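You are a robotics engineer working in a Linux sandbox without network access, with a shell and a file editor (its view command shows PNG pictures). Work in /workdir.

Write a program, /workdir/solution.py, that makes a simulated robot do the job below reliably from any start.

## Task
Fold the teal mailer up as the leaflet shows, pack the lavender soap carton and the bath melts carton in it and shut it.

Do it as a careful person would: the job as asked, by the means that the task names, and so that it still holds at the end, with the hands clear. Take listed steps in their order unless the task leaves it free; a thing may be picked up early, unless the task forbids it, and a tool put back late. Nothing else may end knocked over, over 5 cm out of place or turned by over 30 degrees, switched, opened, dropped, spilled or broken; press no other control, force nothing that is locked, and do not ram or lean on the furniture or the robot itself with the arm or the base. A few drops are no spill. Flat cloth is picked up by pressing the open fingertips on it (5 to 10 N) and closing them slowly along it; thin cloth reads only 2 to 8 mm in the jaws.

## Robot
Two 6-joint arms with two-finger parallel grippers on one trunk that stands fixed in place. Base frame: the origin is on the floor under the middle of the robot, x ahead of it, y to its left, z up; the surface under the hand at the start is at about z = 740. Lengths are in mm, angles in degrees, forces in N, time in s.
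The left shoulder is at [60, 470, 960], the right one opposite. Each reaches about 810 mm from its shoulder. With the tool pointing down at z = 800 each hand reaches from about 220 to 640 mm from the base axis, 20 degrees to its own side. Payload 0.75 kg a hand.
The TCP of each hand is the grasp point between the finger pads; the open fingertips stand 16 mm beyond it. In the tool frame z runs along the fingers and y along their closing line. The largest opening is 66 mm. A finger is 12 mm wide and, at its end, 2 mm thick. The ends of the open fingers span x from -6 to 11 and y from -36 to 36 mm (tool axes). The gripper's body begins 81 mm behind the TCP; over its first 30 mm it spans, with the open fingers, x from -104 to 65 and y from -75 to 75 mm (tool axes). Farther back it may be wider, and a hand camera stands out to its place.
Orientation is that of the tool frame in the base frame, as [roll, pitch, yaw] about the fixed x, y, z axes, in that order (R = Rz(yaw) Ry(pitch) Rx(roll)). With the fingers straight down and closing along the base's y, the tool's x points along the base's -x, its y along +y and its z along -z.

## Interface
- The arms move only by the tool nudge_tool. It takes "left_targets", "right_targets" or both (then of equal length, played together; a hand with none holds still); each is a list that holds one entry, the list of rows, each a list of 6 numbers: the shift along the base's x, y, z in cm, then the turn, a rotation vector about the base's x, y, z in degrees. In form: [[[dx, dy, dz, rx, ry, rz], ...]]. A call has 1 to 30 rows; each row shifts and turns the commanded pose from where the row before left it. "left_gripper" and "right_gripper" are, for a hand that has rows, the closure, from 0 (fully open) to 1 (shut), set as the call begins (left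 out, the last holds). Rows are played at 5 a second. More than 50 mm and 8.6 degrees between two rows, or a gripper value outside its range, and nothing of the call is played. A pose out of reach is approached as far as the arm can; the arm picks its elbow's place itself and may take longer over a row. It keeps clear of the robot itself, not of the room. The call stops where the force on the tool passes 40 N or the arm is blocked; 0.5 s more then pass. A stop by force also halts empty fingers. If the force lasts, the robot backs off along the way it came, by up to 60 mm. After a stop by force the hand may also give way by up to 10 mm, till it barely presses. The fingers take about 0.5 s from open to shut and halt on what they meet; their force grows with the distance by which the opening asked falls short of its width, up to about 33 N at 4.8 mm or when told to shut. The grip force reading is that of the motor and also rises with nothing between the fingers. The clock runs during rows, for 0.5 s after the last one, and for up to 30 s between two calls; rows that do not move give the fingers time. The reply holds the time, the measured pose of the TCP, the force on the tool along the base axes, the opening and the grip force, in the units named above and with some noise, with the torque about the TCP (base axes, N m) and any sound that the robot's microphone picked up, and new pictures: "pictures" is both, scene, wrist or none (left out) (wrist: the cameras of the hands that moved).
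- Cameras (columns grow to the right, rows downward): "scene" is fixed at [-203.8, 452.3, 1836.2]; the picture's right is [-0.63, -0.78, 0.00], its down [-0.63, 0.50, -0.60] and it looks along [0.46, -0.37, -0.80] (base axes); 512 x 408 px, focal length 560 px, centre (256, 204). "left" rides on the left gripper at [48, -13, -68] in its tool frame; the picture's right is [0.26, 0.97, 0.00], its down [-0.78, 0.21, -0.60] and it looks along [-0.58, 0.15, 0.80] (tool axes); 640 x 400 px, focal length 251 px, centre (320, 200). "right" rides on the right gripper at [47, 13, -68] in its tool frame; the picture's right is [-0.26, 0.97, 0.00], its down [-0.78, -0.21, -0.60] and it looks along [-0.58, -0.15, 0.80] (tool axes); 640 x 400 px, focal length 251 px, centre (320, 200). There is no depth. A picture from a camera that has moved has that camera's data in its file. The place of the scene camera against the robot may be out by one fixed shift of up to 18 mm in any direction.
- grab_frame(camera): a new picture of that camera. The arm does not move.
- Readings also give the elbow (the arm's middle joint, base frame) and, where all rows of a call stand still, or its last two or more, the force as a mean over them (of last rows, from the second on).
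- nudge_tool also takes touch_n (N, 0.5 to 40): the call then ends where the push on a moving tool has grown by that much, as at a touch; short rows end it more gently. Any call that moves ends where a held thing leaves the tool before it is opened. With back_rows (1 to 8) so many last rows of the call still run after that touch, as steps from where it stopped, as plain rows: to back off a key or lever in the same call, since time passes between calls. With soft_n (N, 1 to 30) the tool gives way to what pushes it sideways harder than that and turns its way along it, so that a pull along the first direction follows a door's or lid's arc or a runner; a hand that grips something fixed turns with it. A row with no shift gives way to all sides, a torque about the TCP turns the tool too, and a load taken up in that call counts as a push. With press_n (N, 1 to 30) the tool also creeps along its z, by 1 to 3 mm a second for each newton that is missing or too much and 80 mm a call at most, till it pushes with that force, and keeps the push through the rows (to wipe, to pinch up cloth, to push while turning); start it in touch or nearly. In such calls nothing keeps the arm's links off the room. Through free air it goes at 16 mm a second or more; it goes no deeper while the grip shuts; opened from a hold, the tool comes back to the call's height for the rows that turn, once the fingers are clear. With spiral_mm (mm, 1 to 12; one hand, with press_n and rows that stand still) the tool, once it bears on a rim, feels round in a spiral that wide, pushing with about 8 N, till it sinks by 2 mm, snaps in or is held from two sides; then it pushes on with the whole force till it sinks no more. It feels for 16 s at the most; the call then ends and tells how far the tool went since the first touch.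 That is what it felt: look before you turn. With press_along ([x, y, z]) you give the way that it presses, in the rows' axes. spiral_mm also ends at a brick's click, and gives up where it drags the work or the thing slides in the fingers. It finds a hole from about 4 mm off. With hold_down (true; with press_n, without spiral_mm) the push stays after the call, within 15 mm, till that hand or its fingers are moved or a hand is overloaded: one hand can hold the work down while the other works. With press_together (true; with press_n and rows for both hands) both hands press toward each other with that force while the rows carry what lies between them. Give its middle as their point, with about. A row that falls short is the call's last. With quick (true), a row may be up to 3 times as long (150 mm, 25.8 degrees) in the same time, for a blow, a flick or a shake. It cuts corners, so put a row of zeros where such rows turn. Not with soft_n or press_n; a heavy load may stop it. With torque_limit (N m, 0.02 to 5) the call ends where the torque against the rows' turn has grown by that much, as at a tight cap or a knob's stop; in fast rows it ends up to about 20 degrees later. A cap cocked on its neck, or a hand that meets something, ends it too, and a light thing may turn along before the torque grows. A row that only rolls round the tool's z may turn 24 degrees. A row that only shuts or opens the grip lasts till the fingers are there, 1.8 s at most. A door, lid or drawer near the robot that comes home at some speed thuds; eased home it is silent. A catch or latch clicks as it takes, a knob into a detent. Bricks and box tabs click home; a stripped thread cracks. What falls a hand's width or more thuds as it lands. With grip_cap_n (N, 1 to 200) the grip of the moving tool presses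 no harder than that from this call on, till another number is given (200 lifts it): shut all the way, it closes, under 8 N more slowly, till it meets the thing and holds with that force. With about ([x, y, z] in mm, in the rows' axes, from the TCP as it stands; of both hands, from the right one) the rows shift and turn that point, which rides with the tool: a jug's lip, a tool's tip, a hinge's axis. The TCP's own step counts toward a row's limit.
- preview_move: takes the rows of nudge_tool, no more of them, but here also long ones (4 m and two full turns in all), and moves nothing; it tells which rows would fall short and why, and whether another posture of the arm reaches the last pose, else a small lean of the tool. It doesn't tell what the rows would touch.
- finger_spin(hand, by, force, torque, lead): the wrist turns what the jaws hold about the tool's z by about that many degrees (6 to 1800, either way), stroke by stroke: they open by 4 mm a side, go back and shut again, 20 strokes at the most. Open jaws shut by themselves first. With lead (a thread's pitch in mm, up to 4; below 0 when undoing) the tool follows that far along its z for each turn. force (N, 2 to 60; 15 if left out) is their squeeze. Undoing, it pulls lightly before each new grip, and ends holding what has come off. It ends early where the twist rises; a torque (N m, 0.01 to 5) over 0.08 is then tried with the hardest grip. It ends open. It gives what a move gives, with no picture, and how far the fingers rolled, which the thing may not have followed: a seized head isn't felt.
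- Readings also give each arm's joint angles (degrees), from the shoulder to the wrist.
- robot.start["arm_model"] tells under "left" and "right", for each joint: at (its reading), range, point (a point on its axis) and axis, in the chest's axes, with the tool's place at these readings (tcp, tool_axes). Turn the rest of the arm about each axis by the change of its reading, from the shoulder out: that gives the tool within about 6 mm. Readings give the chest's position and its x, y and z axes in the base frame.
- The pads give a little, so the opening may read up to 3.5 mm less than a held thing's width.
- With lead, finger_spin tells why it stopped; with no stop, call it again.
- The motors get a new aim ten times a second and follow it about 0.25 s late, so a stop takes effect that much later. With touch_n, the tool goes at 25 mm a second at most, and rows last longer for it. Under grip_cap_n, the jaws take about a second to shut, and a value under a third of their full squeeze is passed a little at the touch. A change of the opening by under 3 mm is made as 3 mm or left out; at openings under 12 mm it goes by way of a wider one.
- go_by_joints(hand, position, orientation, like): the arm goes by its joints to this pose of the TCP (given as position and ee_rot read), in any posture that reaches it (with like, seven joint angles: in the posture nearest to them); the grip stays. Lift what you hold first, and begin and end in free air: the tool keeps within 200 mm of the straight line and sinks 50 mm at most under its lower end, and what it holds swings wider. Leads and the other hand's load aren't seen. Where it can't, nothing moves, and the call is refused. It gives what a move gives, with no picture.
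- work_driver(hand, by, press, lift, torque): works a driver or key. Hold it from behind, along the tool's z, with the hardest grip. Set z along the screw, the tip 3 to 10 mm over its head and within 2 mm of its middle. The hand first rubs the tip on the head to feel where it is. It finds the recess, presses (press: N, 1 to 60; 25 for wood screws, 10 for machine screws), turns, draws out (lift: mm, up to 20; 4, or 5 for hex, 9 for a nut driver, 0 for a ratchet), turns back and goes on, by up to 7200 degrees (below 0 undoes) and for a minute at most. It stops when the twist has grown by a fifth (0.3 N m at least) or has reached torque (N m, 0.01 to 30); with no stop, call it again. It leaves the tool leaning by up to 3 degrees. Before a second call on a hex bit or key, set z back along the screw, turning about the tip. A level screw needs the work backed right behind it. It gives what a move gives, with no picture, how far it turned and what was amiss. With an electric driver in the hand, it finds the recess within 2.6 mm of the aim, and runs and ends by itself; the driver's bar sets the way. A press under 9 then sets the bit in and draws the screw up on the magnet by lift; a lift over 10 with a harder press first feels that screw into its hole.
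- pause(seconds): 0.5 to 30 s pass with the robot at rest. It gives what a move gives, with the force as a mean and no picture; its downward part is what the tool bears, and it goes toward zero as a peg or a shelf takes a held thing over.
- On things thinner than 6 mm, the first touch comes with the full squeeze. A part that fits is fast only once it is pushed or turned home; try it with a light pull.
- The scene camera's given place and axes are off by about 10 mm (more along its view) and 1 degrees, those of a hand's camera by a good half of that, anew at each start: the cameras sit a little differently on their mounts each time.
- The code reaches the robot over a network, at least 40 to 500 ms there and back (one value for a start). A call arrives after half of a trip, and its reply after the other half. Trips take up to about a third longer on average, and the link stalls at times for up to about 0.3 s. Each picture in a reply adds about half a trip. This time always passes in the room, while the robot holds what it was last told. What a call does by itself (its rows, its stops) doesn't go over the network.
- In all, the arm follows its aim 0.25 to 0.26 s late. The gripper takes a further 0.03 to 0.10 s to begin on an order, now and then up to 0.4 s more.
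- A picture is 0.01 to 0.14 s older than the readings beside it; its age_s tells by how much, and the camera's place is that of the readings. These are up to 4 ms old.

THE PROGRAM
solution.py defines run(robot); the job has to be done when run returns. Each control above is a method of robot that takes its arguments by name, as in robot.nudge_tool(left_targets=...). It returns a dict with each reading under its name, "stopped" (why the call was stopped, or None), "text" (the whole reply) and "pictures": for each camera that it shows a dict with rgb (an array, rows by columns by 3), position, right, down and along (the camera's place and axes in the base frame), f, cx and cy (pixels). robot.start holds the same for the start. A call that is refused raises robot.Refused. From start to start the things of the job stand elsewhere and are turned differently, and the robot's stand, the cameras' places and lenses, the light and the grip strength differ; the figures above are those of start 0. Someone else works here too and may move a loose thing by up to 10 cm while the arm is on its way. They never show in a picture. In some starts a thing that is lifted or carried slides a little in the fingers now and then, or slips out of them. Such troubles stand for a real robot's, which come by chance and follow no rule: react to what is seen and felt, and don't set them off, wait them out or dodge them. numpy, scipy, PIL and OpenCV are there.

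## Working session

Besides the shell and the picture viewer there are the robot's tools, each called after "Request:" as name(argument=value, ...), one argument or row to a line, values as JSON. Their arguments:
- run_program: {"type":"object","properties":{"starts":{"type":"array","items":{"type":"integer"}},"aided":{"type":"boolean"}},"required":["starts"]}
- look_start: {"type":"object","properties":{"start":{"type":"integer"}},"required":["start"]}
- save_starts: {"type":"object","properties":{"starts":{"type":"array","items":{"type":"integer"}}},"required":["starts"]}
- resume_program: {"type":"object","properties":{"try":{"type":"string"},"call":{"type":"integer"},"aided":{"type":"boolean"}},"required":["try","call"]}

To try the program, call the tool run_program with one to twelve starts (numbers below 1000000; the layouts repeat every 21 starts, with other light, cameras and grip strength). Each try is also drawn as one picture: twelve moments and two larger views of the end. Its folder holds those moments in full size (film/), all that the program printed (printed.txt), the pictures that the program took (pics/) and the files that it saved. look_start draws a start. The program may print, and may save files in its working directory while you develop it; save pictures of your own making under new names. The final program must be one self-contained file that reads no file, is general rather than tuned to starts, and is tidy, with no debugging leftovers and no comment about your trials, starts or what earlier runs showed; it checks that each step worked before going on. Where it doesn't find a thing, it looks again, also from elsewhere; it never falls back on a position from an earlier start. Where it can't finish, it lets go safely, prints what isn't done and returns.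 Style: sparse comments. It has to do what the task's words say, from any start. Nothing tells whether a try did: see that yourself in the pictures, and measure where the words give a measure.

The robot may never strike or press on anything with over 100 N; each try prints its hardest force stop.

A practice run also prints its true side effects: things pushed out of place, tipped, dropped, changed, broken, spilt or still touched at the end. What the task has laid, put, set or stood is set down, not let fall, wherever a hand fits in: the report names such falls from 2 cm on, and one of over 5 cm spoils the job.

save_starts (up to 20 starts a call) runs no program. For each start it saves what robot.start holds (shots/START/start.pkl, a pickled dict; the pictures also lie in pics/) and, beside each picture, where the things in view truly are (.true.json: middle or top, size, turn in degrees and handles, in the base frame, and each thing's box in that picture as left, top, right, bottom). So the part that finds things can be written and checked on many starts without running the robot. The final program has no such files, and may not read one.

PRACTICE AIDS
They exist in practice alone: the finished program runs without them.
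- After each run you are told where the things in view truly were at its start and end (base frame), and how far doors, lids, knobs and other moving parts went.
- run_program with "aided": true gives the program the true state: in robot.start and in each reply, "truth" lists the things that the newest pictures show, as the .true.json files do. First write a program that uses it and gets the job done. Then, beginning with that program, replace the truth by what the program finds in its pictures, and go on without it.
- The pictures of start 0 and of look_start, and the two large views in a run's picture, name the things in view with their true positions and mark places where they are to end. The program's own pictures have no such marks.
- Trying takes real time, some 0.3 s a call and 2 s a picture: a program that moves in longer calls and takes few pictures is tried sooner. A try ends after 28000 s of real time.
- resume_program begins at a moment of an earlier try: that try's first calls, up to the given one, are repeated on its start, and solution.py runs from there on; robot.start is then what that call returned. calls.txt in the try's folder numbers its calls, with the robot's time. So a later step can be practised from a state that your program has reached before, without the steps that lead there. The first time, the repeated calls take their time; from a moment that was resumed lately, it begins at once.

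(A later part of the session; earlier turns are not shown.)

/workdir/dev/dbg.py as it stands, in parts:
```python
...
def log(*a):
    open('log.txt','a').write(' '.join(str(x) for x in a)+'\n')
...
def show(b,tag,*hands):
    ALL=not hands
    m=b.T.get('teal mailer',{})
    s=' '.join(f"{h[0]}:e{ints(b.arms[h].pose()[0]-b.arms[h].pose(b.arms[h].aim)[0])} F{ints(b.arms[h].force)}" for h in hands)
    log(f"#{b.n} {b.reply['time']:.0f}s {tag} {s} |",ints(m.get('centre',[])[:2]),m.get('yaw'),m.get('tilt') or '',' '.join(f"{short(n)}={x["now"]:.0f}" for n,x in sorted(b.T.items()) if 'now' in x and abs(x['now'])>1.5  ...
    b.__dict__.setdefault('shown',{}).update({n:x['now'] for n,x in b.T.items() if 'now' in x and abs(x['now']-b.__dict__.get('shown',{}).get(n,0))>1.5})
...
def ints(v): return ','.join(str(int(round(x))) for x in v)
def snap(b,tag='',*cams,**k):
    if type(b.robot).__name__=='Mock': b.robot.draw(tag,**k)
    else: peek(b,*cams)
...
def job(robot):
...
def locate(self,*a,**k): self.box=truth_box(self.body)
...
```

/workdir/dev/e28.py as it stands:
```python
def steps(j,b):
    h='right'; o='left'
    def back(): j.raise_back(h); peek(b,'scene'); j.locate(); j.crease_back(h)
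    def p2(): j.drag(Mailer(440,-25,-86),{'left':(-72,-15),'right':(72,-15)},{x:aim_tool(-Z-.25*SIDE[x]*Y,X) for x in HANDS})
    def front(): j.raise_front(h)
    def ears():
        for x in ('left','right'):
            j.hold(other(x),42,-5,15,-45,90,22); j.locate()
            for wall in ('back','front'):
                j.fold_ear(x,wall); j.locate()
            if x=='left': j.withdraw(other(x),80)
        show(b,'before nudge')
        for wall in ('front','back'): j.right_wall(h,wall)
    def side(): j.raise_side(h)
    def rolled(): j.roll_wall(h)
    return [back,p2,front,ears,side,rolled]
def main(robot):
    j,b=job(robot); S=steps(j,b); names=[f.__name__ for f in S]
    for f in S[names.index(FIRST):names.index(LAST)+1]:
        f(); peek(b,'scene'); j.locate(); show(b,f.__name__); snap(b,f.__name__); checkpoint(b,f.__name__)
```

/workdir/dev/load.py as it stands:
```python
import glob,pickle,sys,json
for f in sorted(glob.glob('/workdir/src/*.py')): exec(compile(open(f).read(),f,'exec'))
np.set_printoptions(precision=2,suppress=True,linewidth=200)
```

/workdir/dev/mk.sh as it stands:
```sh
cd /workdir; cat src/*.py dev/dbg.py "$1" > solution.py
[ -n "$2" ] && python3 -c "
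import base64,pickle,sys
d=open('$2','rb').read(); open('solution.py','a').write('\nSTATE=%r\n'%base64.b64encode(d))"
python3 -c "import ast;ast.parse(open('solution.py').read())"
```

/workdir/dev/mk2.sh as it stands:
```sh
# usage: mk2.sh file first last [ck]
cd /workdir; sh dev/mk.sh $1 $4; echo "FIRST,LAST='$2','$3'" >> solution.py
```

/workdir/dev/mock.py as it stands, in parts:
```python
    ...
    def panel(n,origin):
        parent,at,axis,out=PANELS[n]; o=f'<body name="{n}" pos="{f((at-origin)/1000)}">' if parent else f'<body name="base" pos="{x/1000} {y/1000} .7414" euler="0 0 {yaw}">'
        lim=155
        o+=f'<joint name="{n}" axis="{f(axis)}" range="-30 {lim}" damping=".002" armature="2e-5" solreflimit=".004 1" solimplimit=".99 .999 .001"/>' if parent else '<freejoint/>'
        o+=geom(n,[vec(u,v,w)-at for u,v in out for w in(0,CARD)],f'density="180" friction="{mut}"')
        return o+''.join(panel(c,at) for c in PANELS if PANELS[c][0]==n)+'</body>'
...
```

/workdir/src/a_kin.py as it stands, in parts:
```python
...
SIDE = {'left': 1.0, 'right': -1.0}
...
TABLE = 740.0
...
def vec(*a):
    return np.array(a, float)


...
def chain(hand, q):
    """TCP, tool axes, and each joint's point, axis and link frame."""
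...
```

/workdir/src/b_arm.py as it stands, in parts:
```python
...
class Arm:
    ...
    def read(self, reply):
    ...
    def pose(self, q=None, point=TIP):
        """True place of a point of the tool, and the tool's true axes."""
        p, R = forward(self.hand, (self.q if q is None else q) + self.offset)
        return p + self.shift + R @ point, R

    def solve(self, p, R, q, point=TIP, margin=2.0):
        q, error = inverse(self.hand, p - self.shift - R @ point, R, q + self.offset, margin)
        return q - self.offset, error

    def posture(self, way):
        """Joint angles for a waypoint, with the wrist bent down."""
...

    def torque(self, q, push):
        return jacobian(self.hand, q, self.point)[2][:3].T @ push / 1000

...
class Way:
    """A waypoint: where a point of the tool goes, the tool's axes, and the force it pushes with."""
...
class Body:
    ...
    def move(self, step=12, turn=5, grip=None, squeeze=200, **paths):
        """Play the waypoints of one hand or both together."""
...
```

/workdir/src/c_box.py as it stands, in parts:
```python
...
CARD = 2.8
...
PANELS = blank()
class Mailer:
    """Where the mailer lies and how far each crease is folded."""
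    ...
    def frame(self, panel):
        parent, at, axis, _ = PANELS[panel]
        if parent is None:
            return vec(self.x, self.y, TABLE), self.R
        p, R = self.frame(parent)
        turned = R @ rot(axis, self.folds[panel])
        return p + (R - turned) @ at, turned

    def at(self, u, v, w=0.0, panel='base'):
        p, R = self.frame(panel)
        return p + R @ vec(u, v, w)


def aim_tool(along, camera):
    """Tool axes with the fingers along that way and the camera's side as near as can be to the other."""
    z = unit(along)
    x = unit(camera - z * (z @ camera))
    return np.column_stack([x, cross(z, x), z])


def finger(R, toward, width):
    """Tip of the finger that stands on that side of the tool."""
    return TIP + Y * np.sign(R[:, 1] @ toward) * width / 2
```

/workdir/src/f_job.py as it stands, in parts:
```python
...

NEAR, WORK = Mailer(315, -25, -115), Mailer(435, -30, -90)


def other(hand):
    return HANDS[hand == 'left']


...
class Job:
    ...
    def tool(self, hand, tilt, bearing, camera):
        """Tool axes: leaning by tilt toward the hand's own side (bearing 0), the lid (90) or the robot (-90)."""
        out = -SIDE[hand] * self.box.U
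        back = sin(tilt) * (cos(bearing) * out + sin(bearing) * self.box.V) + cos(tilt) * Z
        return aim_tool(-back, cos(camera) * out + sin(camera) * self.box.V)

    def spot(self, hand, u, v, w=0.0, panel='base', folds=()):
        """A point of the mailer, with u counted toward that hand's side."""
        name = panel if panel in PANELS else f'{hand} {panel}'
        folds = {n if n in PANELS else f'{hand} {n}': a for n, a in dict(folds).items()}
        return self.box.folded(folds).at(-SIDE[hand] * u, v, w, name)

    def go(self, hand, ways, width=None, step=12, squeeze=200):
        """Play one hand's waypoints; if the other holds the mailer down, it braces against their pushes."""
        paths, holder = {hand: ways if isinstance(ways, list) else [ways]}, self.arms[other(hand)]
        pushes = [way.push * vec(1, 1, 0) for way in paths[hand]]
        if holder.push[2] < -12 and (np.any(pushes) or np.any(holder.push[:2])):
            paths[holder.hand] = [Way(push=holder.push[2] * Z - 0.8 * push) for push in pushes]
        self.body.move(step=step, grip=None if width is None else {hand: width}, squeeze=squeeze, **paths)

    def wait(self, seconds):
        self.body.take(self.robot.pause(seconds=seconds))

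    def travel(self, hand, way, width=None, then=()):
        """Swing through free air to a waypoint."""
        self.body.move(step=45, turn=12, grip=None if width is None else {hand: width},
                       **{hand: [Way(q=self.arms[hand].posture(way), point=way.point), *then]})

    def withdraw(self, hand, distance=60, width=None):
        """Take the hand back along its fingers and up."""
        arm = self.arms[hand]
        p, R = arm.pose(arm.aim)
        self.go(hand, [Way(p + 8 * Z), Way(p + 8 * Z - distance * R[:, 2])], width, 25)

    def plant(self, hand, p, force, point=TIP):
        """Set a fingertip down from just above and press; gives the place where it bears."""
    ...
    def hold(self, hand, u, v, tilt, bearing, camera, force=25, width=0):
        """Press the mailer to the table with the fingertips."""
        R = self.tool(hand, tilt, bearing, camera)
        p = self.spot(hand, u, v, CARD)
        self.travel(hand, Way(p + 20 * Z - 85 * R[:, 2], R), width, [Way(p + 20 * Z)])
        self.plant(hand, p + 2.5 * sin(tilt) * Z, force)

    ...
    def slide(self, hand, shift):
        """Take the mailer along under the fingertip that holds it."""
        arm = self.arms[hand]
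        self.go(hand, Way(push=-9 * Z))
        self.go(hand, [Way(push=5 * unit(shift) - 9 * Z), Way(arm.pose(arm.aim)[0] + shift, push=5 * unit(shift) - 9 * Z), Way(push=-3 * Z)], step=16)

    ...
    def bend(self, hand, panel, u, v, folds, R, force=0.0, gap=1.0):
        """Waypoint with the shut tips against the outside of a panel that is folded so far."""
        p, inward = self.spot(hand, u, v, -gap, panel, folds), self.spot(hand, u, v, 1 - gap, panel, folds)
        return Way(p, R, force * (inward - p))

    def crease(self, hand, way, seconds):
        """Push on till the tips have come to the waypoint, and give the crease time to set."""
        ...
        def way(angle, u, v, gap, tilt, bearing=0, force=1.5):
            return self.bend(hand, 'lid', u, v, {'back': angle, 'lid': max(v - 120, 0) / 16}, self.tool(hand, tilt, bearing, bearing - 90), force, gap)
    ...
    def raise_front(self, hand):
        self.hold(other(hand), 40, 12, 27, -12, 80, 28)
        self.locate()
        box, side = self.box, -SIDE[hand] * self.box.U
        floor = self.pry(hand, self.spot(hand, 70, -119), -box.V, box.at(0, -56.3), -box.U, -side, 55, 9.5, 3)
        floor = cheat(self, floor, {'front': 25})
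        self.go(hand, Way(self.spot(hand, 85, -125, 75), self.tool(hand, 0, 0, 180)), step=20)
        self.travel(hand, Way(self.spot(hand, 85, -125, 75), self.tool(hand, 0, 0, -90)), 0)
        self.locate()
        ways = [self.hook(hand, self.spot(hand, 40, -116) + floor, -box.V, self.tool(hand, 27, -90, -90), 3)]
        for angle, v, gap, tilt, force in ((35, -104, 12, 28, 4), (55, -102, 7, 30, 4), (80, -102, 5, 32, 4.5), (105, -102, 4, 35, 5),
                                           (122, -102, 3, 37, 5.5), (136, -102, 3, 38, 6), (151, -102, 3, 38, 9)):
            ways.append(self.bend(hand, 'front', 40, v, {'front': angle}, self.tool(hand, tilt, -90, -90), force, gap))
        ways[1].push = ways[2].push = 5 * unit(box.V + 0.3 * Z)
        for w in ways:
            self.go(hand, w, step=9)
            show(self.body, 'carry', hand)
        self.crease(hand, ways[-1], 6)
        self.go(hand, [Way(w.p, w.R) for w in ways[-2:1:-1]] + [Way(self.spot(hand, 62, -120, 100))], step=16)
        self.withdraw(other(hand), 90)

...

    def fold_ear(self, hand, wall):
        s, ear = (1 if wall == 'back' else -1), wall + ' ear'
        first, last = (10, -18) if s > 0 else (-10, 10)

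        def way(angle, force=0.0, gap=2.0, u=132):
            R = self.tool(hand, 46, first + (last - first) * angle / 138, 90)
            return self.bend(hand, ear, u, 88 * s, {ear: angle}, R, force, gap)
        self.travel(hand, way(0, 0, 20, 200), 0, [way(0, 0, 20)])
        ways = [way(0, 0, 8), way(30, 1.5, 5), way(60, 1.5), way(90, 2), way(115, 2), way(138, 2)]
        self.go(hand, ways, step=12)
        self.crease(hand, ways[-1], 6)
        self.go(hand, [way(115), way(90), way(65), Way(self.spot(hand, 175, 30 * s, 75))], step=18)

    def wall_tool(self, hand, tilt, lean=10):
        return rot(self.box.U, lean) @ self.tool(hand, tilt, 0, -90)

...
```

```bash
cd /workdir; python3 - <<'E'
s=open('src/c_box.py').read()
s=s.replace('''        return p + R @ vec(u, v, w)

''','''        return p + R @ vec(u, v, w)

    def distance(self, points):
        """How far each point is from the nearest panel."""
        nearest = np.full(len(points), np.inf)
        for name, (_, _, _, outline) in PANELS.items():
            p, R = self.frame(name)
            local = (points - p) @ R
            beside = np.maximum(np.maximum(outline.min(0) - local[:, :2], local[:, :2] - outline.max(0)), 0)
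            nearest = np.minimum(nearest, np.sqrt((beside ** 2).sum(1) + local[:, 2] ** 2))
        return nearest

''')
open('src/c_box.py','w').write(s)

s=open('src/b_arm.py').read()
s=s.replace('''    def torque(self, q, push):''','''    def balls(self, q):
        """Centres and radii of balls that cover the hand and the forearm."""
        p, R, joints, _, _ = chain(self.hand, q + self.offset)
        w = self.width / 2
        hand = np.array([(4, s * y, z, r) for s in (-1, 1) for y, z, r in (
            (w, 8, 8), (w + 6, -15, 16), (w + 12, -45, 26), (25, -93, 34), (55, -93, 30))]
            + [(44, -13 * self.side, -93, 28), (-50, 0, -110, 32), (-80, 0, -110, 32), (0, 0, -140, 40)])
        forearm = [joints[5], joints[4], joints[3], (joints[2] + joints[3]) / 2]
        return np.vstack([p + hand[:, :3] @ R.T, forearm]) + self.shift, np.r_[hand[:, 3], [42] * 4]

    def torque(self, q, push):''')
open('src/b_arm.py','w').write(s)

s=open('src/f_job.py').read()
a=s.index("    def travel"); b=s.index("    def withdraw")
s=s[:a]+'''    def room(self, hand, postures):
        """How clear the hand is of the mailer, the other hand, the table and the deck in each posture."""
        balls = [self.arms[hand].balls(q) for q in postures]
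        centres, radii = np.vstack([c for c, _ in balls]), np.concatenate([r for _, r in balls])
        theirs, their_radii = self.arms[other(hand)].balls(self.arms[other(hand)].q)
        free = np.min([centres[:, 2] - TABLE, (np.linalg.norm(centres[:, None] - theirs, axis=2) - their_radii).min(1),
                       np.linalg.norm(np.maximum(centres[:, [0, 2]] - DECK, 0), axis=1), self.box.distance(centres)], axis=0)
        return (free - radii).reshape(len(postures), -1).min(1)

    def travel(self, hand, way, width=None, then=()):
        """Swing through free air to a waypoint, by a detour if the straight way is not clear."""
        arm, best = self.arms[hand], None
        ends = arm.aim, arm.posture(way)
        enough = min(20, *(self.room(hand, ends) - 3))
        for back, out, up in ((0, 0, 0), (0, 0, 50), (0, 70, 30), (30, 70, 90), (30, 150, 60), (80, 150, 140)):
            shift = vec(-back, out * SIDE[hand], up)
            stops = [arm.solve(arm.pose(q)[0] + shift, arm.pose(q)[1], q)[0] for q in ends if up] + [ends[1]]
            room = self.room(hand, np.vstack([np.linspace(a, b, 14) for a, b in zip([ends[0]] + stops, stops)])).min()
            if best is None or room > best[0]:
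                best = room, stops
            if room >= enough:
                break
        if best[0] < enough:
            log('   tight travel', hand, round(best[0]), round(enough))
        self.body.move(step=45, turn=12, grip=None if width is None else {hand: width},
                       **{hand: [Way(q=q, point=way.point) for q in best[1]] + list(then)})

'''+s[b:]
s=s.replace("Mailer(435, -30, -90)\n","Mailer(435, -30, -90)\nDECK = vec(185, 845)\n")
s=s.replace("self.hold(other(hand), 40, 12, 27, -12, 80, 28)","self.hold(other(hand), 78, 20, 48, 0, 90, 28)")
s=s.replace("self.spot(hand, 70, -119), -box.V","self.spot(hand, 27, -119), -box.V")
s=s.replace("self.spot(hand, 40, -116)","self.spot(hand, 27, -116)").replace("'front', 40, v","'front', 27, v")
s=s.replace("R = self.tool(hand, 46, first + (last - first) * angle / 138, 90)","R = self.tool(hand, 54 - angle / 17, first + (last - first) * angle / 138, 90)")
open('src/f_job.py','w').write(s)
E
sh dev/mk2.sh dev/e28.py front ears; python3 dev/mock.py "x=437,y=-16,yaw=-94,stiff=1.2,folds={'back':86}"
```

```text
#15 37s pried 19.3 floor 0.4 r:e23,-15,-7 F-8,-7,1 | 443,-19 -89.7  BW=81 FW=19 r_tipm~table:12 r_tipm~front:15
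#19 48s low r:e0,0,0 F-1,-3,2 | 444,-19 -89.8  BW=86 FW=25 r_link3~tuck:0
#20 49s carry r:e-2,0,0 F-4,-5,3 | 444,-19 -89.8   r_fingerp~front:2 r_fingerm~front:2
#21 50s carry r:e1,-2,4 F-10,-7,4 | 445,-19 -89.3  FW=44 r_fingerp~front:9 r_fingerm~front:4
#22 51s carry r:e5,-5,3 F-7,-5,2 | 447,-19 -88.0  FW=62 r_fingerp~front:11 r_fingerm~front:3
#23 52s carry r:e6,-6,2 F-5,-5,1 | 450,-20 -86.0  FW=77 r_fingerp~front:8 r_tipp~front:7 r_tipm~front:3
#24 53s carry r:e4,-6,-2 F-8,-2,-2 | 456,-22 -82.2  FW=90 r_tipp~front:8 r_tipm~front:7
#25 54s carry r:e5,-7,-1 F-7,-8,9 | 462,-22 -78.3  FW=100 r_tipp~front:5 r_tipm~front:5 l_carrm~left back ear:1
#26 55s carry r:e5,-7,0 F-10,-3,0 | 467,-23 -75.5  BW=82 FW=106 LBE=-3 l_carrm~left back ear:1 r_tipp~front:6 r_tipm~front:6
#27 56s carry r:e5,-5,2 F-5,-7,13 | 470,-23 -73.5  BW=80 FW=117 l_carrm~left back ear:2 r_tipp~front:6 r_tipm~front:6
#28 62s crease 9.0 short -13.9 r:e4,-11,-13 F-3,-2,2 | 484,-20 -65.4  BW=76 FW=80 LBE=-12 r_tipp~front:7 r_tipm~front:8 l_carrm~left back ear:4 r_fingerp~front:2
#31 69s front  | 484,-15 -71.2  BW=85 FW=61 LBE=-2 l_carrm~left back ear:4 r_tipp~front:3 r_fingerp~front:3 r_tipm~front:5
CHECKPOINT front 31 69.3
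#39 95s crease 2.0 short -3.1 l:e6,7,-1 F-4,6,1 | 488,-17 -74.1  LBE=131 LLW=2 l_fingerp~left back ear:8 l_tipp~left back ear:7 l_tipm~left back ear:3 l_cam~left wing:7
#43 110s crease 2.0 short -2.7 l:e-3,-1,-2 F-3,4,2 | 488,-17 -74.0  FW=59 LBE=76 LFE=141 l_cam~left wing:1 l_tipp~left back ear:2 l_tipm~left back ear:2 l_tipp~left front ear:3 l_tipm~left front ear:3
EXC Failed('the right arm cannot reach [ 619. -189.  771.]') main:843 ears:833 fold_ear:632 travel:436 posture:160
 l_tipp~left front ear:1 l_tipm~left front ear:1 {'left': array([  50.,   56.,   59.,   -7.,   51., -110.]), 'right': array([  41.,   41.,   70.,    7.,   55., -160.])} real 26s
```

```bash
cd /workdir; python3 - <<'E'
s=open('src/f_job.py').read()
s=s.replace("self.hold(other(hand), 78, 20, 48, 0, 90, 28)","self.hold(other(hand), 72, 20, 48, 0, 90, 28)")
s=s.replace("self.spot(hand, 27, -119), -box.V","self.spot(hand, -28, -119), -box.V")
s=s.replace("self.spot(hand, 27, -116)","self.spot(hand, -28, -116)").replace("'front', 27, v","'front', -28, v")
s=s.replace("self.spot(hand, 85, -125, 75)","self.spot(hand, 40, -125, 75)").replace("self.spot(hand, 62, -120, 100)","self.spot(hand, 20, -120, 100)")
open('src/f_job.py','w').write(s)
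E
sh dev/mk2.sh dev/e28.py front ears; python3 dev/mock.py "x=437,y=-16,yaw=-94,stiff=1.2,folds={'back':86}"
```

```text
EXC Failed('the right arm cannot reach [338.  19. 784.] (40, [ 52.  68.  14.  21. 104. 148.])') main:843 front:828 raise_front:595 pry:521 go:419 move:741 move:246 plan:239
 r_tipm~table:13 r_tipm~front:6 {'left': array([ 32.,  51.,  84.,  71.,  44., 153.]), 'right': array([ 65.,  52.,  66., -14.,  58., 167.])} real 5s
```

```bash
cd /workdir; python3 - <<'E'
s=open('src/f_job.py').read()
s=s.replace("self.hold(other(hand), 72, 20, 48, 0, 90, 28)","self.hold(other(hand), 27, 2, 27, -5, 90, 28)")
s=s.replace("self.spot(hand, -28, -119), -box.V","self.spot(hand, 70, -119), -box.V")
s=s.replace('''        self.go(hand, Way(self.spot(hand, 40, -125, 75), self.tool(hand, 0, 0, 180)), step=20)
        self.travel(hand, Way(self.spot(hand, 40, -125, 75), self.tool(hand, 0, 0, -90)), 0)
''','''        self.go(hand, Way(self.spot(hand, 100, -125, 75), self.tool(hand, 0, 0, 180)), step=20)
        self.withdraw(other(hand))
        self.hold(other(hand), 72, 20, 48, 0, 90, 28)
''')
open('src/f_job.py','w').write(s)
E
sh dev/mk2.sh dev/e28.py front ears; python3 dev/mock.py "x=437,y=-16,yaw=-94,stiff=1.2,folds={'back':86}"
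```

```text
#14 33s pried 16.5 floor 0.4 r:e20,-13,-6 F-5,-4,1 | 438,-17 -93.0  BW=82 FW=22 r_tipm~table:22 r_tipm~front:12 r_rail~lid:1
#24 64s low r:e0,0,0 F-2,-5,2 | 438,-16 -93.1  BW=86 FW=25 r_motor~tuck:0
#25 64s carry r:e-2,0,0 F-2,-5,1 | 438,-16 -93.1   r_fingerp~front:3 r_fingerm~front:3
#26 66s carry r:e0,0,5 F-12,-7,6 | 438,-16 -93.1  FW=44 r_fingerp~front:10 r_fingerm~front:7
#27 67s carry r:e-1,4,8 F-1,-2,-1 | 439,-16 -92.8  FW=59 r_fingerp~front:19 r_fingerm~front:21 r_tipp~front:22 r_tipm~front:21
#28 68s carry r:e0,2,7 F-7,-4,3 | 440,-16 -91.9  FW=80 r_tipp~front:8 r_tipm~front:7
#29 69s carry r:e-1,1,0 F-9,-2,-3 | 442,-18 -90.5  FW=100 r_tipp~front:6 r_tipm~front:6
#30 70s carry r:e4,-1,2 F-4,-7,9 | 444,-18 -89.6  FW=119 r_tipp~front:5 r_tipm~front:5
#31 71s carry r:e9,-4,4 F-3,-5,1 | 444,-18 -89.2  FW=133 r_tipp~front:6 r_tipm~front:6
#32 72s carry r:e9,-5,7 F-5,-9,15 | 446,-19 -88.1  FW=143 LFE=-4 RFE=-4 r_tipp~front:9 r_tipm~front:9
#34 79s crease 9.7 short -2.0 r:e11,-6,4 F0,-4,17 | 452,-20 -84.1   r_tipp~front:11 r_tipm~front:11
#37 86s front  | 453,-19 -83.5  BW=86 FW=84 r_tipp~front:10 r_tipm~front:10
CHECKPOINT front 37 86.1
#45 112s crease 2.0 short -3.9 l:e12,9,0 F-2,5,1 | 463,-26 -90.3  BW=92 LBE=110 l_fingerp~left back ear:5 l_tipp~left back ear:8 l_tipm~left back ear:3 r_cam~lid:1 l_rail~left wing:11
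#50 126s crease 2.9 short -4.1 l:e-4,-2,-1 F-2,4,2 | 463,-26 -90.2  BW=86 FW=82 LBE=63 LFE=144 l_tipp~left back ear:3 l_tipm~left back ear:3 l_fingerp~left front ear:2 l_tipp~left front ear:3 l_tipm~left front ear:3
#63 171s crease 2.0 short -0.6 r:e2,-2,-2 F-2,-4,0 | 461,-26 -89.8  BW=76 FW=85 LFE=84 RBE=133 l_tipp~left front ear:2 l_tipm~left front ear:2 l_rail~r_rail:26 r_tipm~right back ear:3 r_tipp~right back ear:3
#68 186s crease 3.1 short -4.2 r:e-4,2,-1 F-1,-3,3 | 462,-24 -89.9  BW=86 FW=81 RBE=77 RFE=143 r_tipp~right back ear:2 r_tipm~right back ear:2 r_fingerm~right front ear:1 r_tipm~right front ear:2 r_tipp~right front ear:2
#69 189s before nudge  | 462,-24 -89.9  BW=86 FW=85 LBE=63 LFE=84 RBE=77 RFE=84 r_tipp~right front ear:2 r_tipm~right front ear:2
#71 193s nudge r:e0,-2,-2 F-4,-3,0 | 463,-24 -89.1  FW=92 r_tipm~front:7
#75 207s nudge r:e2,-2,-3 F8,1,-3 | 463,-23 -88.9  BW=92 FW=85 L=7 RLW=7 r_tipm~front:6 r_fingerm~front:1 r_fingerp~right wing:2 r_tipp~right wing:2 r_tipm~right wing:2
#77 209s ears  | 463,-23 -88.9  BW=86 FW=85 LBE=63 LFE=84 RBE=77 RFE=84 r_tipp~right wing:2 r_fingerp~right wing:2 r_tipm~right wing:2
CHECKPOINT ears 77 208.9
  {'left': array([  50.,   54.,   63.,   -2.,   48., -129.]), 'right': array([  9.,  55.,  58.,  61.,  81., -20.])} real 38s
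```

```bash
cd /workdir; cat > dev/e29.py <<'E'
def main(robot):
    j,b=job(robot)
    x='left'
    j.hold(other(x),42,-5,15,-45,90,22); j.locate(); show(b,'held')
    go=j.go
    def go2(h,ways,*a,**k):
        for w in (ways if isinstance(ways,list) else [ways]):
            go(h,w,*a,**k); show(b,'w '+ints(b.arms[h].q),h); snap(b,'',az=100,el=70)
    j.go=go2
    j.fold_ear(x,'back')
E
sh dev/mk.sh dev/e29.py; python3 dev/mock.py "x=453,y=-19,yaw=-83.5,stiff=1.2,folds={'back':86,'front':84}"
```

```text
#7 15s held  | 453,-19 -83.5  BW=86 FW=84 
#10 27s w 21,50,84,72,54,154 l:e0,0,0 F4,-1,-2 | 453,-19 -83.5   
#11 28s w 24,45,95,79,46,147 l:e0,0,-2 F5,-1,-3 | 453,-19 -83.5  BW=94 LBE=24 l_fingerp~left back ear:9 l_tipp~left back ear:9 l_tipm~left back ear:1
#12 29s w 29,41,100,87,37,143 l:e2,2,-1 F5,-1,-3 | 453,-19 -83.5  BW=90 LBE=56 l_tipp~left back ear:1 l_tipm~left back ear:1
#13 30s w 34,40,101,93,30,141 l:e2,2,0 F4,0,-2 | 453,-19 -83.5  BW=88 LBE=86 l_tipp~left back ear:1 l_tipm~left back ear:1
#14 31s w 37,40,99,94,23,143 l:e3,2,1 F-4,5,3 | 453,-19 -83.5  BW=86 LBE=115 l_tipp~left back ear:1 l_tipm~left back ear:1
#15 32s w 39,42,96,90,18,150 l:e7,8,0 F-7,9,3 | 455,-20 -84.8  BW=81 LBE=132 LLW=5 L=2 l_tipp~left back ear:3 l_tipm~left back ear:3 l_cam~left wing:7
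#16 38s crease 2.0 short -2.0 l:e7,7,-1 F-4,6,2 | 455,-21 -85.2  BW=83 LLW=2 l_cam~left wing:5 l_tipp~left back ear:2 l_tipm~left back ear:2
#17 39s w 37,41,99,94,23,143 l:e5,6,-2 F4,-1,-2 | 455,-21 -85.2  BW=88 LBE=104 l_cam~left wing:2 l_tipp~left back ear:2 l_tipm~left back ear:2
#18 40s w 34,40,101,93,30,141 l:e1,1,0 F3,-2,-2 | 455,-21 -85.2  LBE=85 l_tipp~left back ear:1 l_tipm~left back ear:1
#19 41s w 30,41,101,88,36,142 l:e0,0,0 F-3,2,2 | 455,-21 -85.2  BW=86 LBE=77 
#20 43s w 22,32,109,81,41,143 l:e0,0,0 F3,-1,-2 | 455,-21 -85.2   
  {'left': array([ 22.,  32., 109.,  81.,  41., 143.]), 'right': array([  46.,   47.,   77.,    2.,   41., -141.])} real 6s
```

```bash
cd /workdir; python3 - <<'E'
s=open('src/f_job.py').read()
a=s.index("    def fold_ear"); b=s.index("    def wall_tool")
s=s[:a]+'''    def ear_way(self, hand, wall, angle, tilt, bearing, force=0.0, gap=2.0, u=130):
        ear = wall + ' ear'
        return self.bend(hand, ear, u, 88 if wall == 'back' else -88, {ear: angle}, self.tool(hand, tilt, bearing, 90), force, gap)

    def start_back_ear(self, hand):
        """Bring the back ear out from under the wing."""
        def way(angle, force=0.0, gap=2.0, u=132):
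            return self.ear_way(hand, 'back', angle, 52, 10 - angle / 6, force, gap, u)
        self.travel(hand, way(0, 0, 20, 200), 0, [way(0, 0, 20)])
        self.go(hand, [way(0, 0, 10), way(30, 1.5, 7), way(55, 1.5, 4), way(76, 2)])
        self.wait(2)
        show(self.body, 'started', hand)
        self.go(hand, Way(self.spot(hand, 175, 25, 60)), step=20)

    def fold_ear(self, hand, wall):
        def way(angle, force=0.0, gap=2.0, up=0):
            if wall == 'back':
                w = self.ear_way(hand, wall, angle, 21, -75, force, gap, 126)
            else:
                w = self.ear_way(hand, wall, angle, 47, angle / 7 - 10, force, gap)
            w.p = w.p + up * Z
            return w
        if wall == 'back':
            self.travel(hand, way(35, 0, 26, 35), 0, [way(35, 0, 26)])
            ways = [way(65, 1, 9), way(90, 2, 5), way(115, 2, 3), way(140, 2)]
        else:
            self.travel(hand, way(0, 0, 20, 40), 0, [way(0, 0, 20)])
            ways = [way(0, 0, 8), way(30, 1.5, 5), way(60, 1.5), way(90, 2), way(115, 2), way(138, 2)]
        self.go(hand, ways)
        self.crease(hand, ways[-1], 6)
        self.go(hand, [way(115), way(90, 0, 5), way(65, 0, 9), way(65, 0, 20, 45)], step=18)

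'''+s[b:]
s=s.replace('''    def withdraw(self, hand, distance=60, width=None):
        """Take the hand back along its fingers and up."""
        arm = self.arms[hand]
        p, R = arm.pose(arm.aim)
        self.go(hand, [Way(p + 8 * Z), Way(p + 8 * Z - distance * R[:, 2])], width, 25)''','''    def withdraw(self, hand, distance=60, out=0, width=None):
        """Take the hand back along its fingers and up, then out to its side."""
        arm = self.arms[hand]
        p, R = arm.pose(arm.aim)
        back = p + 8 * Z - distance * R[:, 2]
        self.go(hand, [Way(p + 8 * Z), Way(back), Way(back - out * SIDE[hand] * self.box.U)], width, 25)''')
open('src/f_job.py','w').write(s)
s=open('dev/e28.py').read()
s=s.replace('''            for wall in ('back','front'):
                j.fold_ear(x,wall); j.locate()
            if x=='left': j.withdraw(other(x),80)''','''            j.start_back_ear(x); j.locate()
            for wall in ('front','back'):
                j.fold_ear(x,wall); j.locate()
            if x=='left': j.withdraw(other(x),80,130)''')
open('dev/e28.py','w').write(s)
E
sh dev/mk2.sh dev/e28.py ears ears; python3 dev/mock.py "x=443,y=-19,yaw=-87,stiff=1.2,folds={'back':86,'front':84}"
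```

```text
#11 31s started l:e4,5,-1 F4,2,-2 | 442,-19 -86.3  BW=92 FW=84 LBE=66 l_fingerp~left back ear:4 l_tipp~left back ear:8 l_tipm~left back ear:5 r_cam~lid:1 l_rail~left wing:13
#16 45s crease 2.6 short -2.9 l:e-3,-1,-1 F-1,4,2 | 442,-19 -86.2  BW=86 FW=81 LBE=35 LFE=142 l_rail~left wing:1 l_tipp~left back ear:1 l_tipm~left back ear:1 l_fingerp~left front ear:2 l_tipp~left front ear:3 l_tipm~left front ear:3
#21 68s crease 2.0 short -3.3 l:e13,10,9 F-8,15,9 | 445,-24 -87.7  BW=81 FW=84 LBE=127 LFE=83 l_tipp~left front ear:2 l_tipm~left front ear:2 l_fingerp~left wing:5 l_cam~left wing:18 l_tipp~left back ear:12 l_fingerp~left back ear:9 l_cam~lid:1 l_rail~r_rail:23
#31 98s started r:e0,0,0 F3,-1,0 | 445,-23 -87.9  BW=85 LBE=74 RBE=75 l_rail~r_rail:15 l_tipp~left back ear:2 l_fingerp~left back ear:7 r_tipm~right back ear:3 r_tipp~right back ear:2
#36 114s crease 3.3 short -4.6 r:e-4,2,-1 F-1,-4,2 | 445,-21 -88.0  FW=80 RBE=39 RFE=144 r_tipp~right back ear:1 r_tipm~right back ear:1 r_fingerm~right front ear:2 r_tipm~right front ear:3 r_tipp~right front ear:3
#42 138s crease 2.8 short -1.0 r:e14,-13,6 F-5,-14,7 | 446,-16 -86.8  BW=76 FW=84 RBE=117 RFE=84 r_tipp~right front ear:2 r_tipm~right front ear:2 r_fingerm~right wing:6 r_cam~right wing:18 r_tipm~right back ear:12 r_fingerm~right back ear:10 l_rail~r_rail:19
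#43 140s before nudge  | 446,-16 -86.8  BW=86 FW=84 LBE=74 LFE=83 RBE=69 RFE=84 l_rail~r_rail:18 r_fingerm~right back ear:6
#47 155s nudge r:e0,-2,-2 F-7,1,1 | 448,-16 -85.9  FW=92 r_tipm~front:7
#51 168s nudge r:e2,-2,-2 F8,1,-3 | 448,-15 -85.7  BW=92 FW=84 L=7 RLW=7 r_tipm~front:3 r_fingerm~front:3 r_fingerp~right wing:2 r_tipp~right wing:2 r_tipm~right wing:2
#53 170s ears  | 448,-15 -85.7  BW=86 FW=84 LBE=74 LFE=83 RBE=69 RFE=84 r_tipp~right wing:2 r_tipm~right wing:2 r_fingerp~right wing:2 r_fingerm~right wing:0
CHECKPOINT ears 53 169.8
  {'left': array([  51.,   51.,   68.,   -3.,   45., -123.]), 'right': array([ 11.,  56.,  55.,  60.,  83., -20.])} real 23s
```

```bash
cd /workdir; cat > dev/e29.py <<'E'
def main(robot):
    j,b=job(robot)
    x='left'
    j.hold(other(x),42,-5,15,-45,90,22); j.locate(); show(b,'held')
    go=j.go
    def go2(h,ways,*a,**k):
        for w in (ways if isinstance(ways,list) else [ways]):
            go(h,w,*a,**k); show(b,'w '+ints(b.arms[h].q),h); snap(b,str(b.n),az=180,el=80)
    j.go=go2
    j.start_back_ear(x); j.locate(); j.fold_ear(x,'back')
E
sh dev/mk.sh dev/e29.py; python3 dev/mock.py "x=443,y=-19,yaw=-87,stiff=1.2,folds={'back':86,'front':84}"
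```

```text
#7 15s held  | 443,-19 -87.0  BW=86 FW=84 
#10 27s w 22,51,80,66,56,158 l:e0,0,0 F4,-2,-2 | 443,-19 -87.0   
#11 28s w 24,46,91,74,49,150 l:e1,0,-1 F6,-2,-3 | 443,-19 -87.0  BW=97 LBE=17 l_fingerp~left back ear:2 l_tipp~left back ear:2 l_tipm~left back ear:2
#12 29s w 25,43,97,82,43,144 l:e13,13,-2 F8,2,-3 | 442,-19 -86.5  BW=99 l_tipp~left back ear:4 l_tipm~left back ear:2
#13 30s w 30,42,99,87,40,141 l:e2,2,-1 F5,0,-3 | 442,-19 -86.4  BW=90 LBE=71 l_tipp~left back ear:6 l_tipm~left back ear:2
#14 32s started l:e1,2,-1 F4,0,-2 | 442,-19 -86.4   l_tipp~left back ear:1 l_tipm~left back ear:1
#15 34s w 21,35,107,82,45,138 l:e0,0,0 F3,-1,-2 | 442,-19 -86.4  BW=85 LBE=38 l_tipp~left back ear:2 l_tipm~left back ear:2
#18 47s w 45,39,85,-20,39,-113 l:e21,18,11 F3,7,8 | 442,-19 -86.5  LLW=2 l_cam~left wing:14 l_fingerp~left wing:5
#19 48s w 46,41,82,-20,42,-110 l:e30,29,11 F-3,18,10 | 443,-20 -87.4  LLW=5 l_cam~left wing:18 l_tipp~left back ear:1
#20 49s w 50,44,77,-20,44,-112 l:e9,5,7 F-4,9,6 | 443,-21 -87.5  BW=91 LBE=113 L=-2 l_cam~left wing:17 l_tipp~left back ear:12 l_fingerp~left back ear:1
#21 50s w 49,46,71,-19,48,-115 l:e11,12,10 F-13,22,12 | 445,-22 -88.4  BW=84 LBE=126 l_cam~left wing:1 l_tipp~left back ear:7 l_fingerp~left back ear:1 l_rail~r_rail:22 l_cam~lid:0
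#22 56s crease 2.0 short -3.1 l:e12,10,9 F-8,14,9 | 446,-24 -88.4  BW=82 l_rail~r_rail:19 l_tipp~left back ear:5 l_fingerp~left back ear:2
#23 57s w 50,45,77,-19,44,-112 l:e4,5,0 F4,-2,-1 | 446,-24 -88.4  BW=92 LBE=106 l_rail~r_rail:15 l_tipp~left back ear:1 l_fingerp~left back ear:5
#24 58s w 50,42,82,-20,41,-112 l:e1,1,0 F3,-3,-1 | 446,-24 -88.4  BW=90 LBE=82 l_fingerp~left back ear:2 l_tipp~left back ear:1
#25 59s w 48,40,85,-20,39,-114 l:e0,0,0 F3,-3,-1 | 446,-24 -88.4  BW=85 LBE=73 l_tipp~left back ear:0
#26 60s w 47,35,86,-17,43,-118 l:e0,0,0 F3,-3,-1 | 446,-24 -88.4   
  {'left': array([  47.,   35.,   86.,  -17.,   43., -118.]), 'right': array([  47.,   46.,   80.,    0.,   39., -135.])} real 10s
```

View /workdir/tmp/m.png

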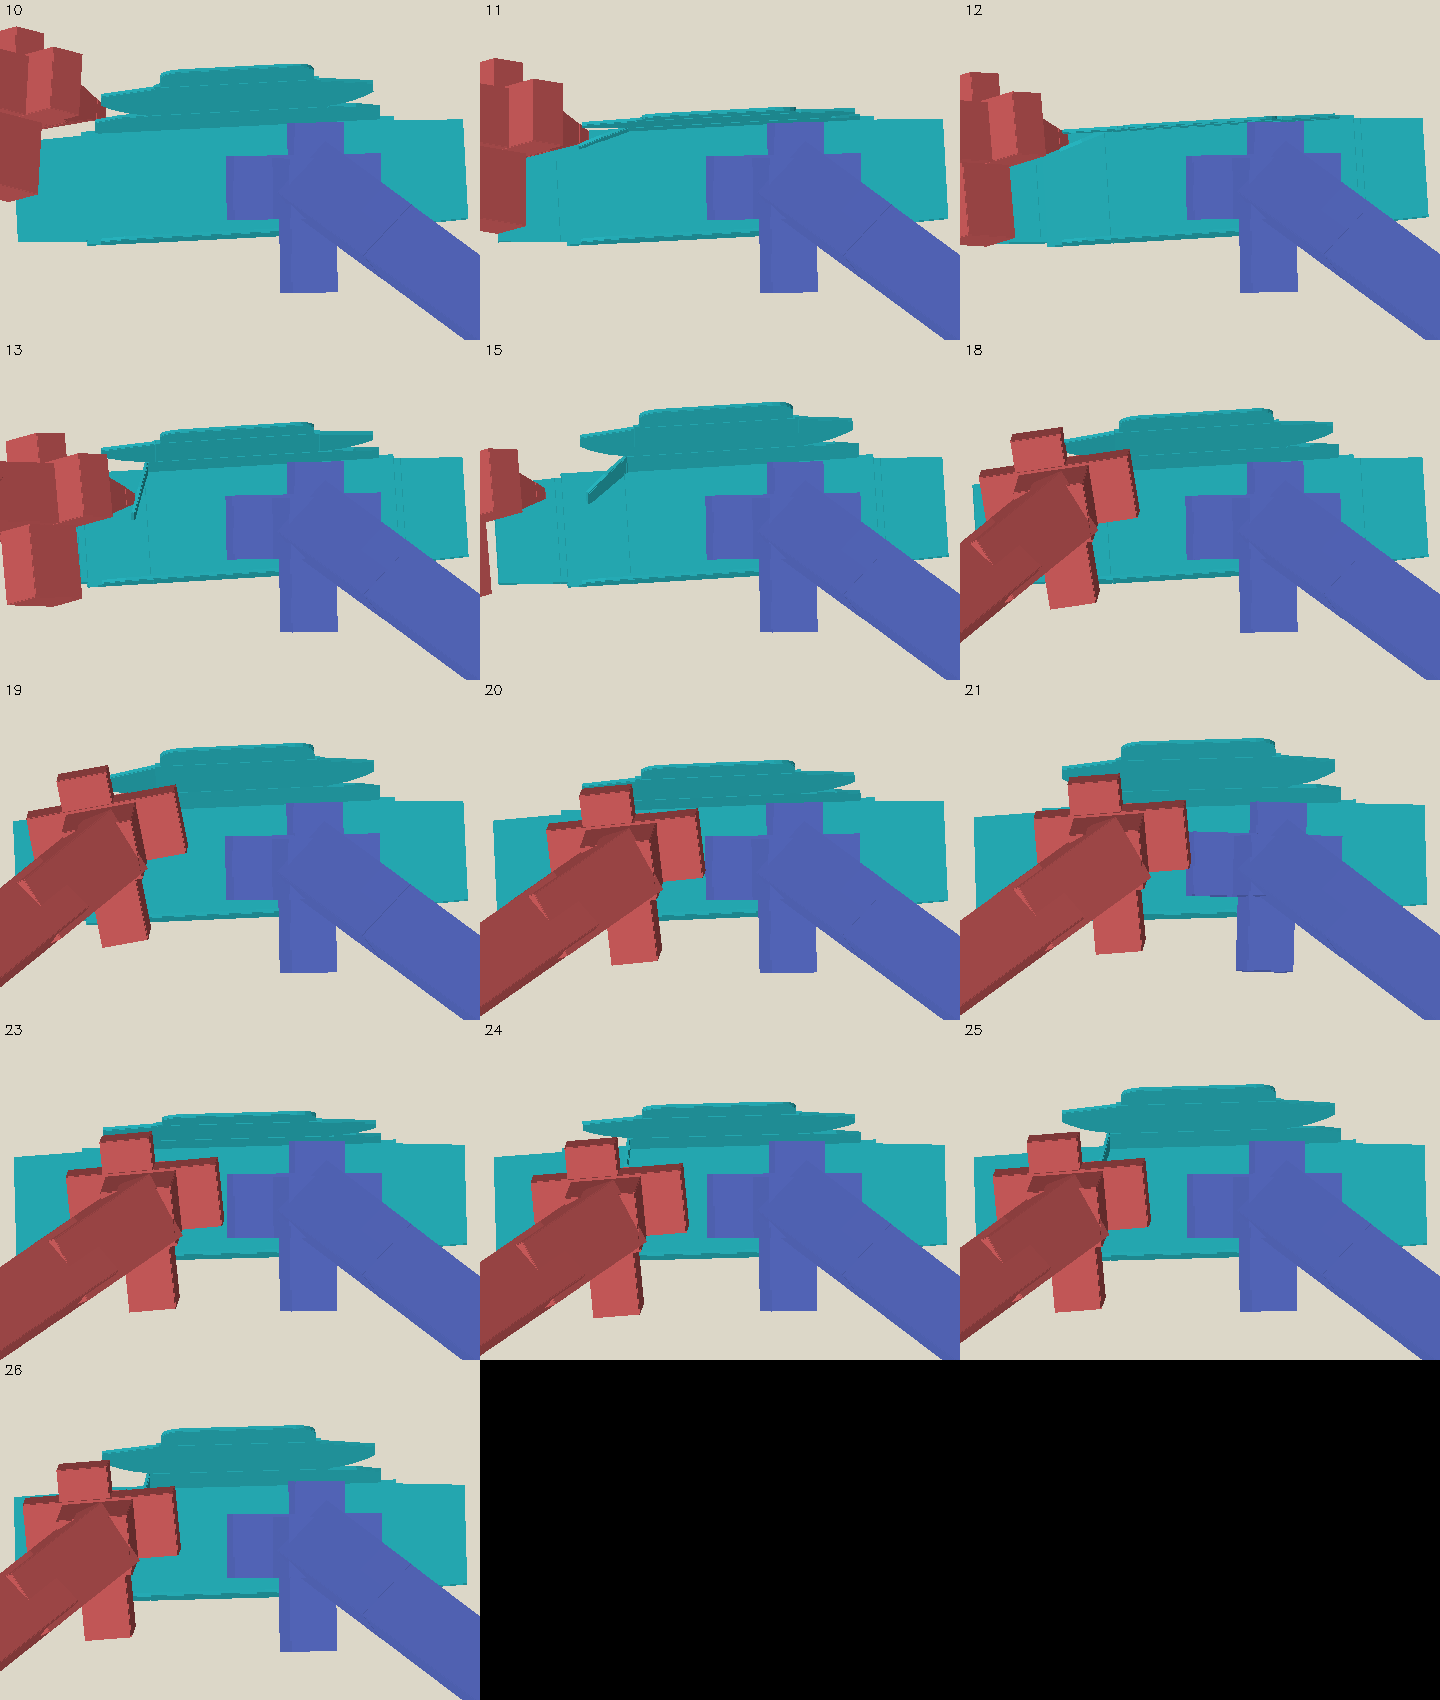

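```bash
cd /workdir; python3 - <<'E'
s=open('src/f_job.py').read()
a=s.index("    def ear_way"); b=s.index("    def wall_tool")
s=s[:a]+'''    def hold_lid_back(self, hand):
        """Hold the mailer down with the hand's body leaning the lid back."""
        R = self.tool(hand, 15, 0, 90)
        self.travel(hand, Way(self.spot(hand, 42, -12, 95), R), 0, [Way(self.spot(hand, 42, -12, 25)), Way(self.spot(hand, 42, 22, 20))])
        self.plant(hand, self.spot(hand, 42, 22, CARD + 0.6), 22)

    def fold_ear(self, hand, wall):
        s, ear = (1 if wall == 'back' else -1), wall + ' ear'
        first, last = (10, -20) if s > 0 else (-10, 10)

        def way(angle, force=0.0, gap=2.0, u=131):
            R = self.tool(hand, 50 - angle / 35, first + (last - first) * min(angle / 110, 1), 90)
            return self.bend(hand, ear, u, 86 * s, {ear: angle}, R, force, gap)
        self.travel(hand, way(0, 0, 20, 200), 0, [way(0, 0, 20)])
        ways = [way(0, 0, 8), way(30, 1.5, 5), way(60, 1.5), way(90, 2), way(115, 2), way(138, 2)]
        self.go(hand, ways)
        self.crease(hand, ways[-1], 6)
        self.go(hand, [way(115), way(90), way(65), Way(self.spot(hand, 175, 15 * s, 75))], step=18)

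'''+s[b:]
open('src/f_job.py','w').write(s)
s=open('dev/e28.py').read()
s=s.replace('''            j.start_back_ear(x); j.locate()
            for wall in ('front','back'):''','''            for wall in ('back','front'):''').replace("j.hold(other(x),42,-5,15,-45,90,22)","j.hold_lid_back(other(x))")
s=s.replace("if x=='left': j.withdraw(other(x),80,130)","j.release_lid(other(x))")
s=s.replace("        show(b,'before nudge')\n","        j.hold(o,42,-5,15,-45,90,22); j.locate(); show(b,'before nudge')\n")
open('dev/e28.py','w').write(s)
s=open('src/f_job.py').read()
s=s.replace('''    def fold_ear(''','''    def release_lid(self, hand):
        self.go(hand, [Way(self.spot(hand, 42, 22, 15)), Way(self.spot(hand, 42, -12, 30)), Way(self.spot(hand, 55, -12, 90)), Way(self.spot(hand, 180, -12, 90))], step=22)

    def fold_ear(''')
open('src/f_job.py','w').write(s)
E
sh dev/mk2.sh dev/e28.py ears ears; python3 dev/mock.py "x=443,y=-19,yaw=-87,stiff=1.2,folds={'back':86,'front':84}"
```

```text
#12 38s crease 2.0 short -1.0 l:e3,2,-1 F-4,4,2 | 445,-20 -85.8  BW=74 FW=84 LBE=140 r_cam~right wing:2 l_fingerp~left back ear:2 l_tipp~left back ear:2 l_tipm~left back ear:2
#16 52s crease 2.0 short -0.6 l:e-1,0,-1 F-2,4,2 | 445,-21 -85.6  FW=82 LBE=81 LFE=140 l_tipp~left back ear:2 l_tipm~left back ear:2 r_cam~right wing:1 l_fingerp~left front ear:2 l_tipp~left front ear:3 l_tipm~left front ear:3
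EXC Failed('the right arm cannot reach [ 561. -142.  762.] (6, [ 17.  68.  43.  52.  78. 168.])') main:854 ears:844 fold_ear:643 travel:448 move:752 move:246 plan:239
 l_tipp~left front ear:1 l_tipm~left front ear:1 r_cam~right wing:1 r_cam~lid:1 l_cam~left wing:2 {'left': array([  45.,   57.,   58.,   12.,   55., -137.]), 'right': array([  29.,   27.,   96.,   17.,   52., -164.])} real 12s
```

```bash
cd /workdir; python3 - <<'E'
s=open('src/f_job.py').read()
s=s.replace("NEAR, WORK = Mailer(315, -25, -115), Mailer(435, -30, -90)","NEAR, FAR, WORK = Mailer(315, -25, -115), Mailer(440, -25, -86), Mailer(400, 0, -90)")
s=s.replace('''[Way(self.spot(hand, 20, -120, 100))], step=16)
        self.withdraw(other(hand), 90)''','''[Way(self.spot(hand, 20, -120, 100)), Way(self.spot(hand, 130, -110, 110))], step=16)
        self.slide(other(hand), WORK.at(0, 0) - self.box.at(0, 0))
        self.withdraw(other(hand), 90)''')
open('src/f_job.py','w').write(s)
E
sh dev/mk2.sh dev/e28.py front ears; python3 dev/mock.py "x=437,y=-16,yaw=-94,stiff=1.2,folds={'back':86}" | tail -22
```

```text
#14 33s pried 16.5 floor 0.4 r:e20,-13,-6 F-5,-4,1 | 438,-17 -93.0  BW=82 FW=22 r_tipm~table:22 r_tipm~front:12 r_rail~lid:1
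#24 64s low r:e0,0,0 F-2,-5,2 | 438,-16 -93.1  BW=86 FW=25 r_motor~tuck:0
#25 65s carry r:e-2,0,0 F-2,-5,2 | 438,-16 -93.1   r_fingerp~front:3 r_fingerm~front:3
#26 66s carry r:e0,0,5 F-3,0,-3 | 438,-16 -93.1  FW=44 r_fingerp~front:11 r_fingerm~front:6
#27 67s carry r:e-1,4,8 F-9,-2,5 | 439,-16 -92.8  FW=59 r_fingerp~front:26 r_fingerm~front:25 r_tipp~front:22 r_tipm~front:24
#28 68s carry r:e0,2,7 F-5,-1,-5 | 440,-16 -91.9  FW=79 r_tipp~front:7 r_tipm~front:7
#29 69s carry r:e-1,1,0 F-9,-2,-4 | 442,-18 -90.5  FW=99 r_tipp~front:5 r_tipm~front:5
#30 70s carry r:e3,-1,2 F-4,-7,9 | 444,-18 -89.5  FW=119 r_tipp~front:5 r_tipm~front:5
#31 71s carry r:e9,-4,4 F-3,-7,10 | 444,-18 -89.1  FW=133 r_tipp~front:6 r_tipm~front:6
#32 72s carry r:e8,-5,6 F-3,-10,16 | 446,-19 -88.0  FW=143 LFE=-4 RFE=-4 r_tipp~front:9 r_tipm~front:9
#34 79s crease 9.7 short -2.2 r:e11,-6,4 F-3,-3,15 | 453,-20 -83.7   r_tipp~front:11 r_tipm~front:11
#39 90s front  | 423,-5 -80.6  BW=86 FW=84 r_tipp~front:11 r_tipm~front:11
CHECKPOINT front 39 90.3
#48 118s crease 2.0 short -1.4 l:e3,3,0 F-4,4,2 | 425,-6 -79.6  BW=73 LBE=141 r_cam~right wing:2 l_fingerp~left back ear:2 l_tipp~left back ear:2 l_tipm~left back ear:2
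   ! 50 force
EXC Failed('force') main:855 ears:845 fold_ear:644 travel:448 move:753 move:275
 l_tipp~left back ear:2 l_tipm~left back ear:2 r_cam~right wing:1 l_bracket~deck:86 {'left': array([ 34.,  25., 142., 141.,  42.,  96.]), 'right': array([  43.,   54.,   64.,   15.,   55., -154.])} real 20s
```

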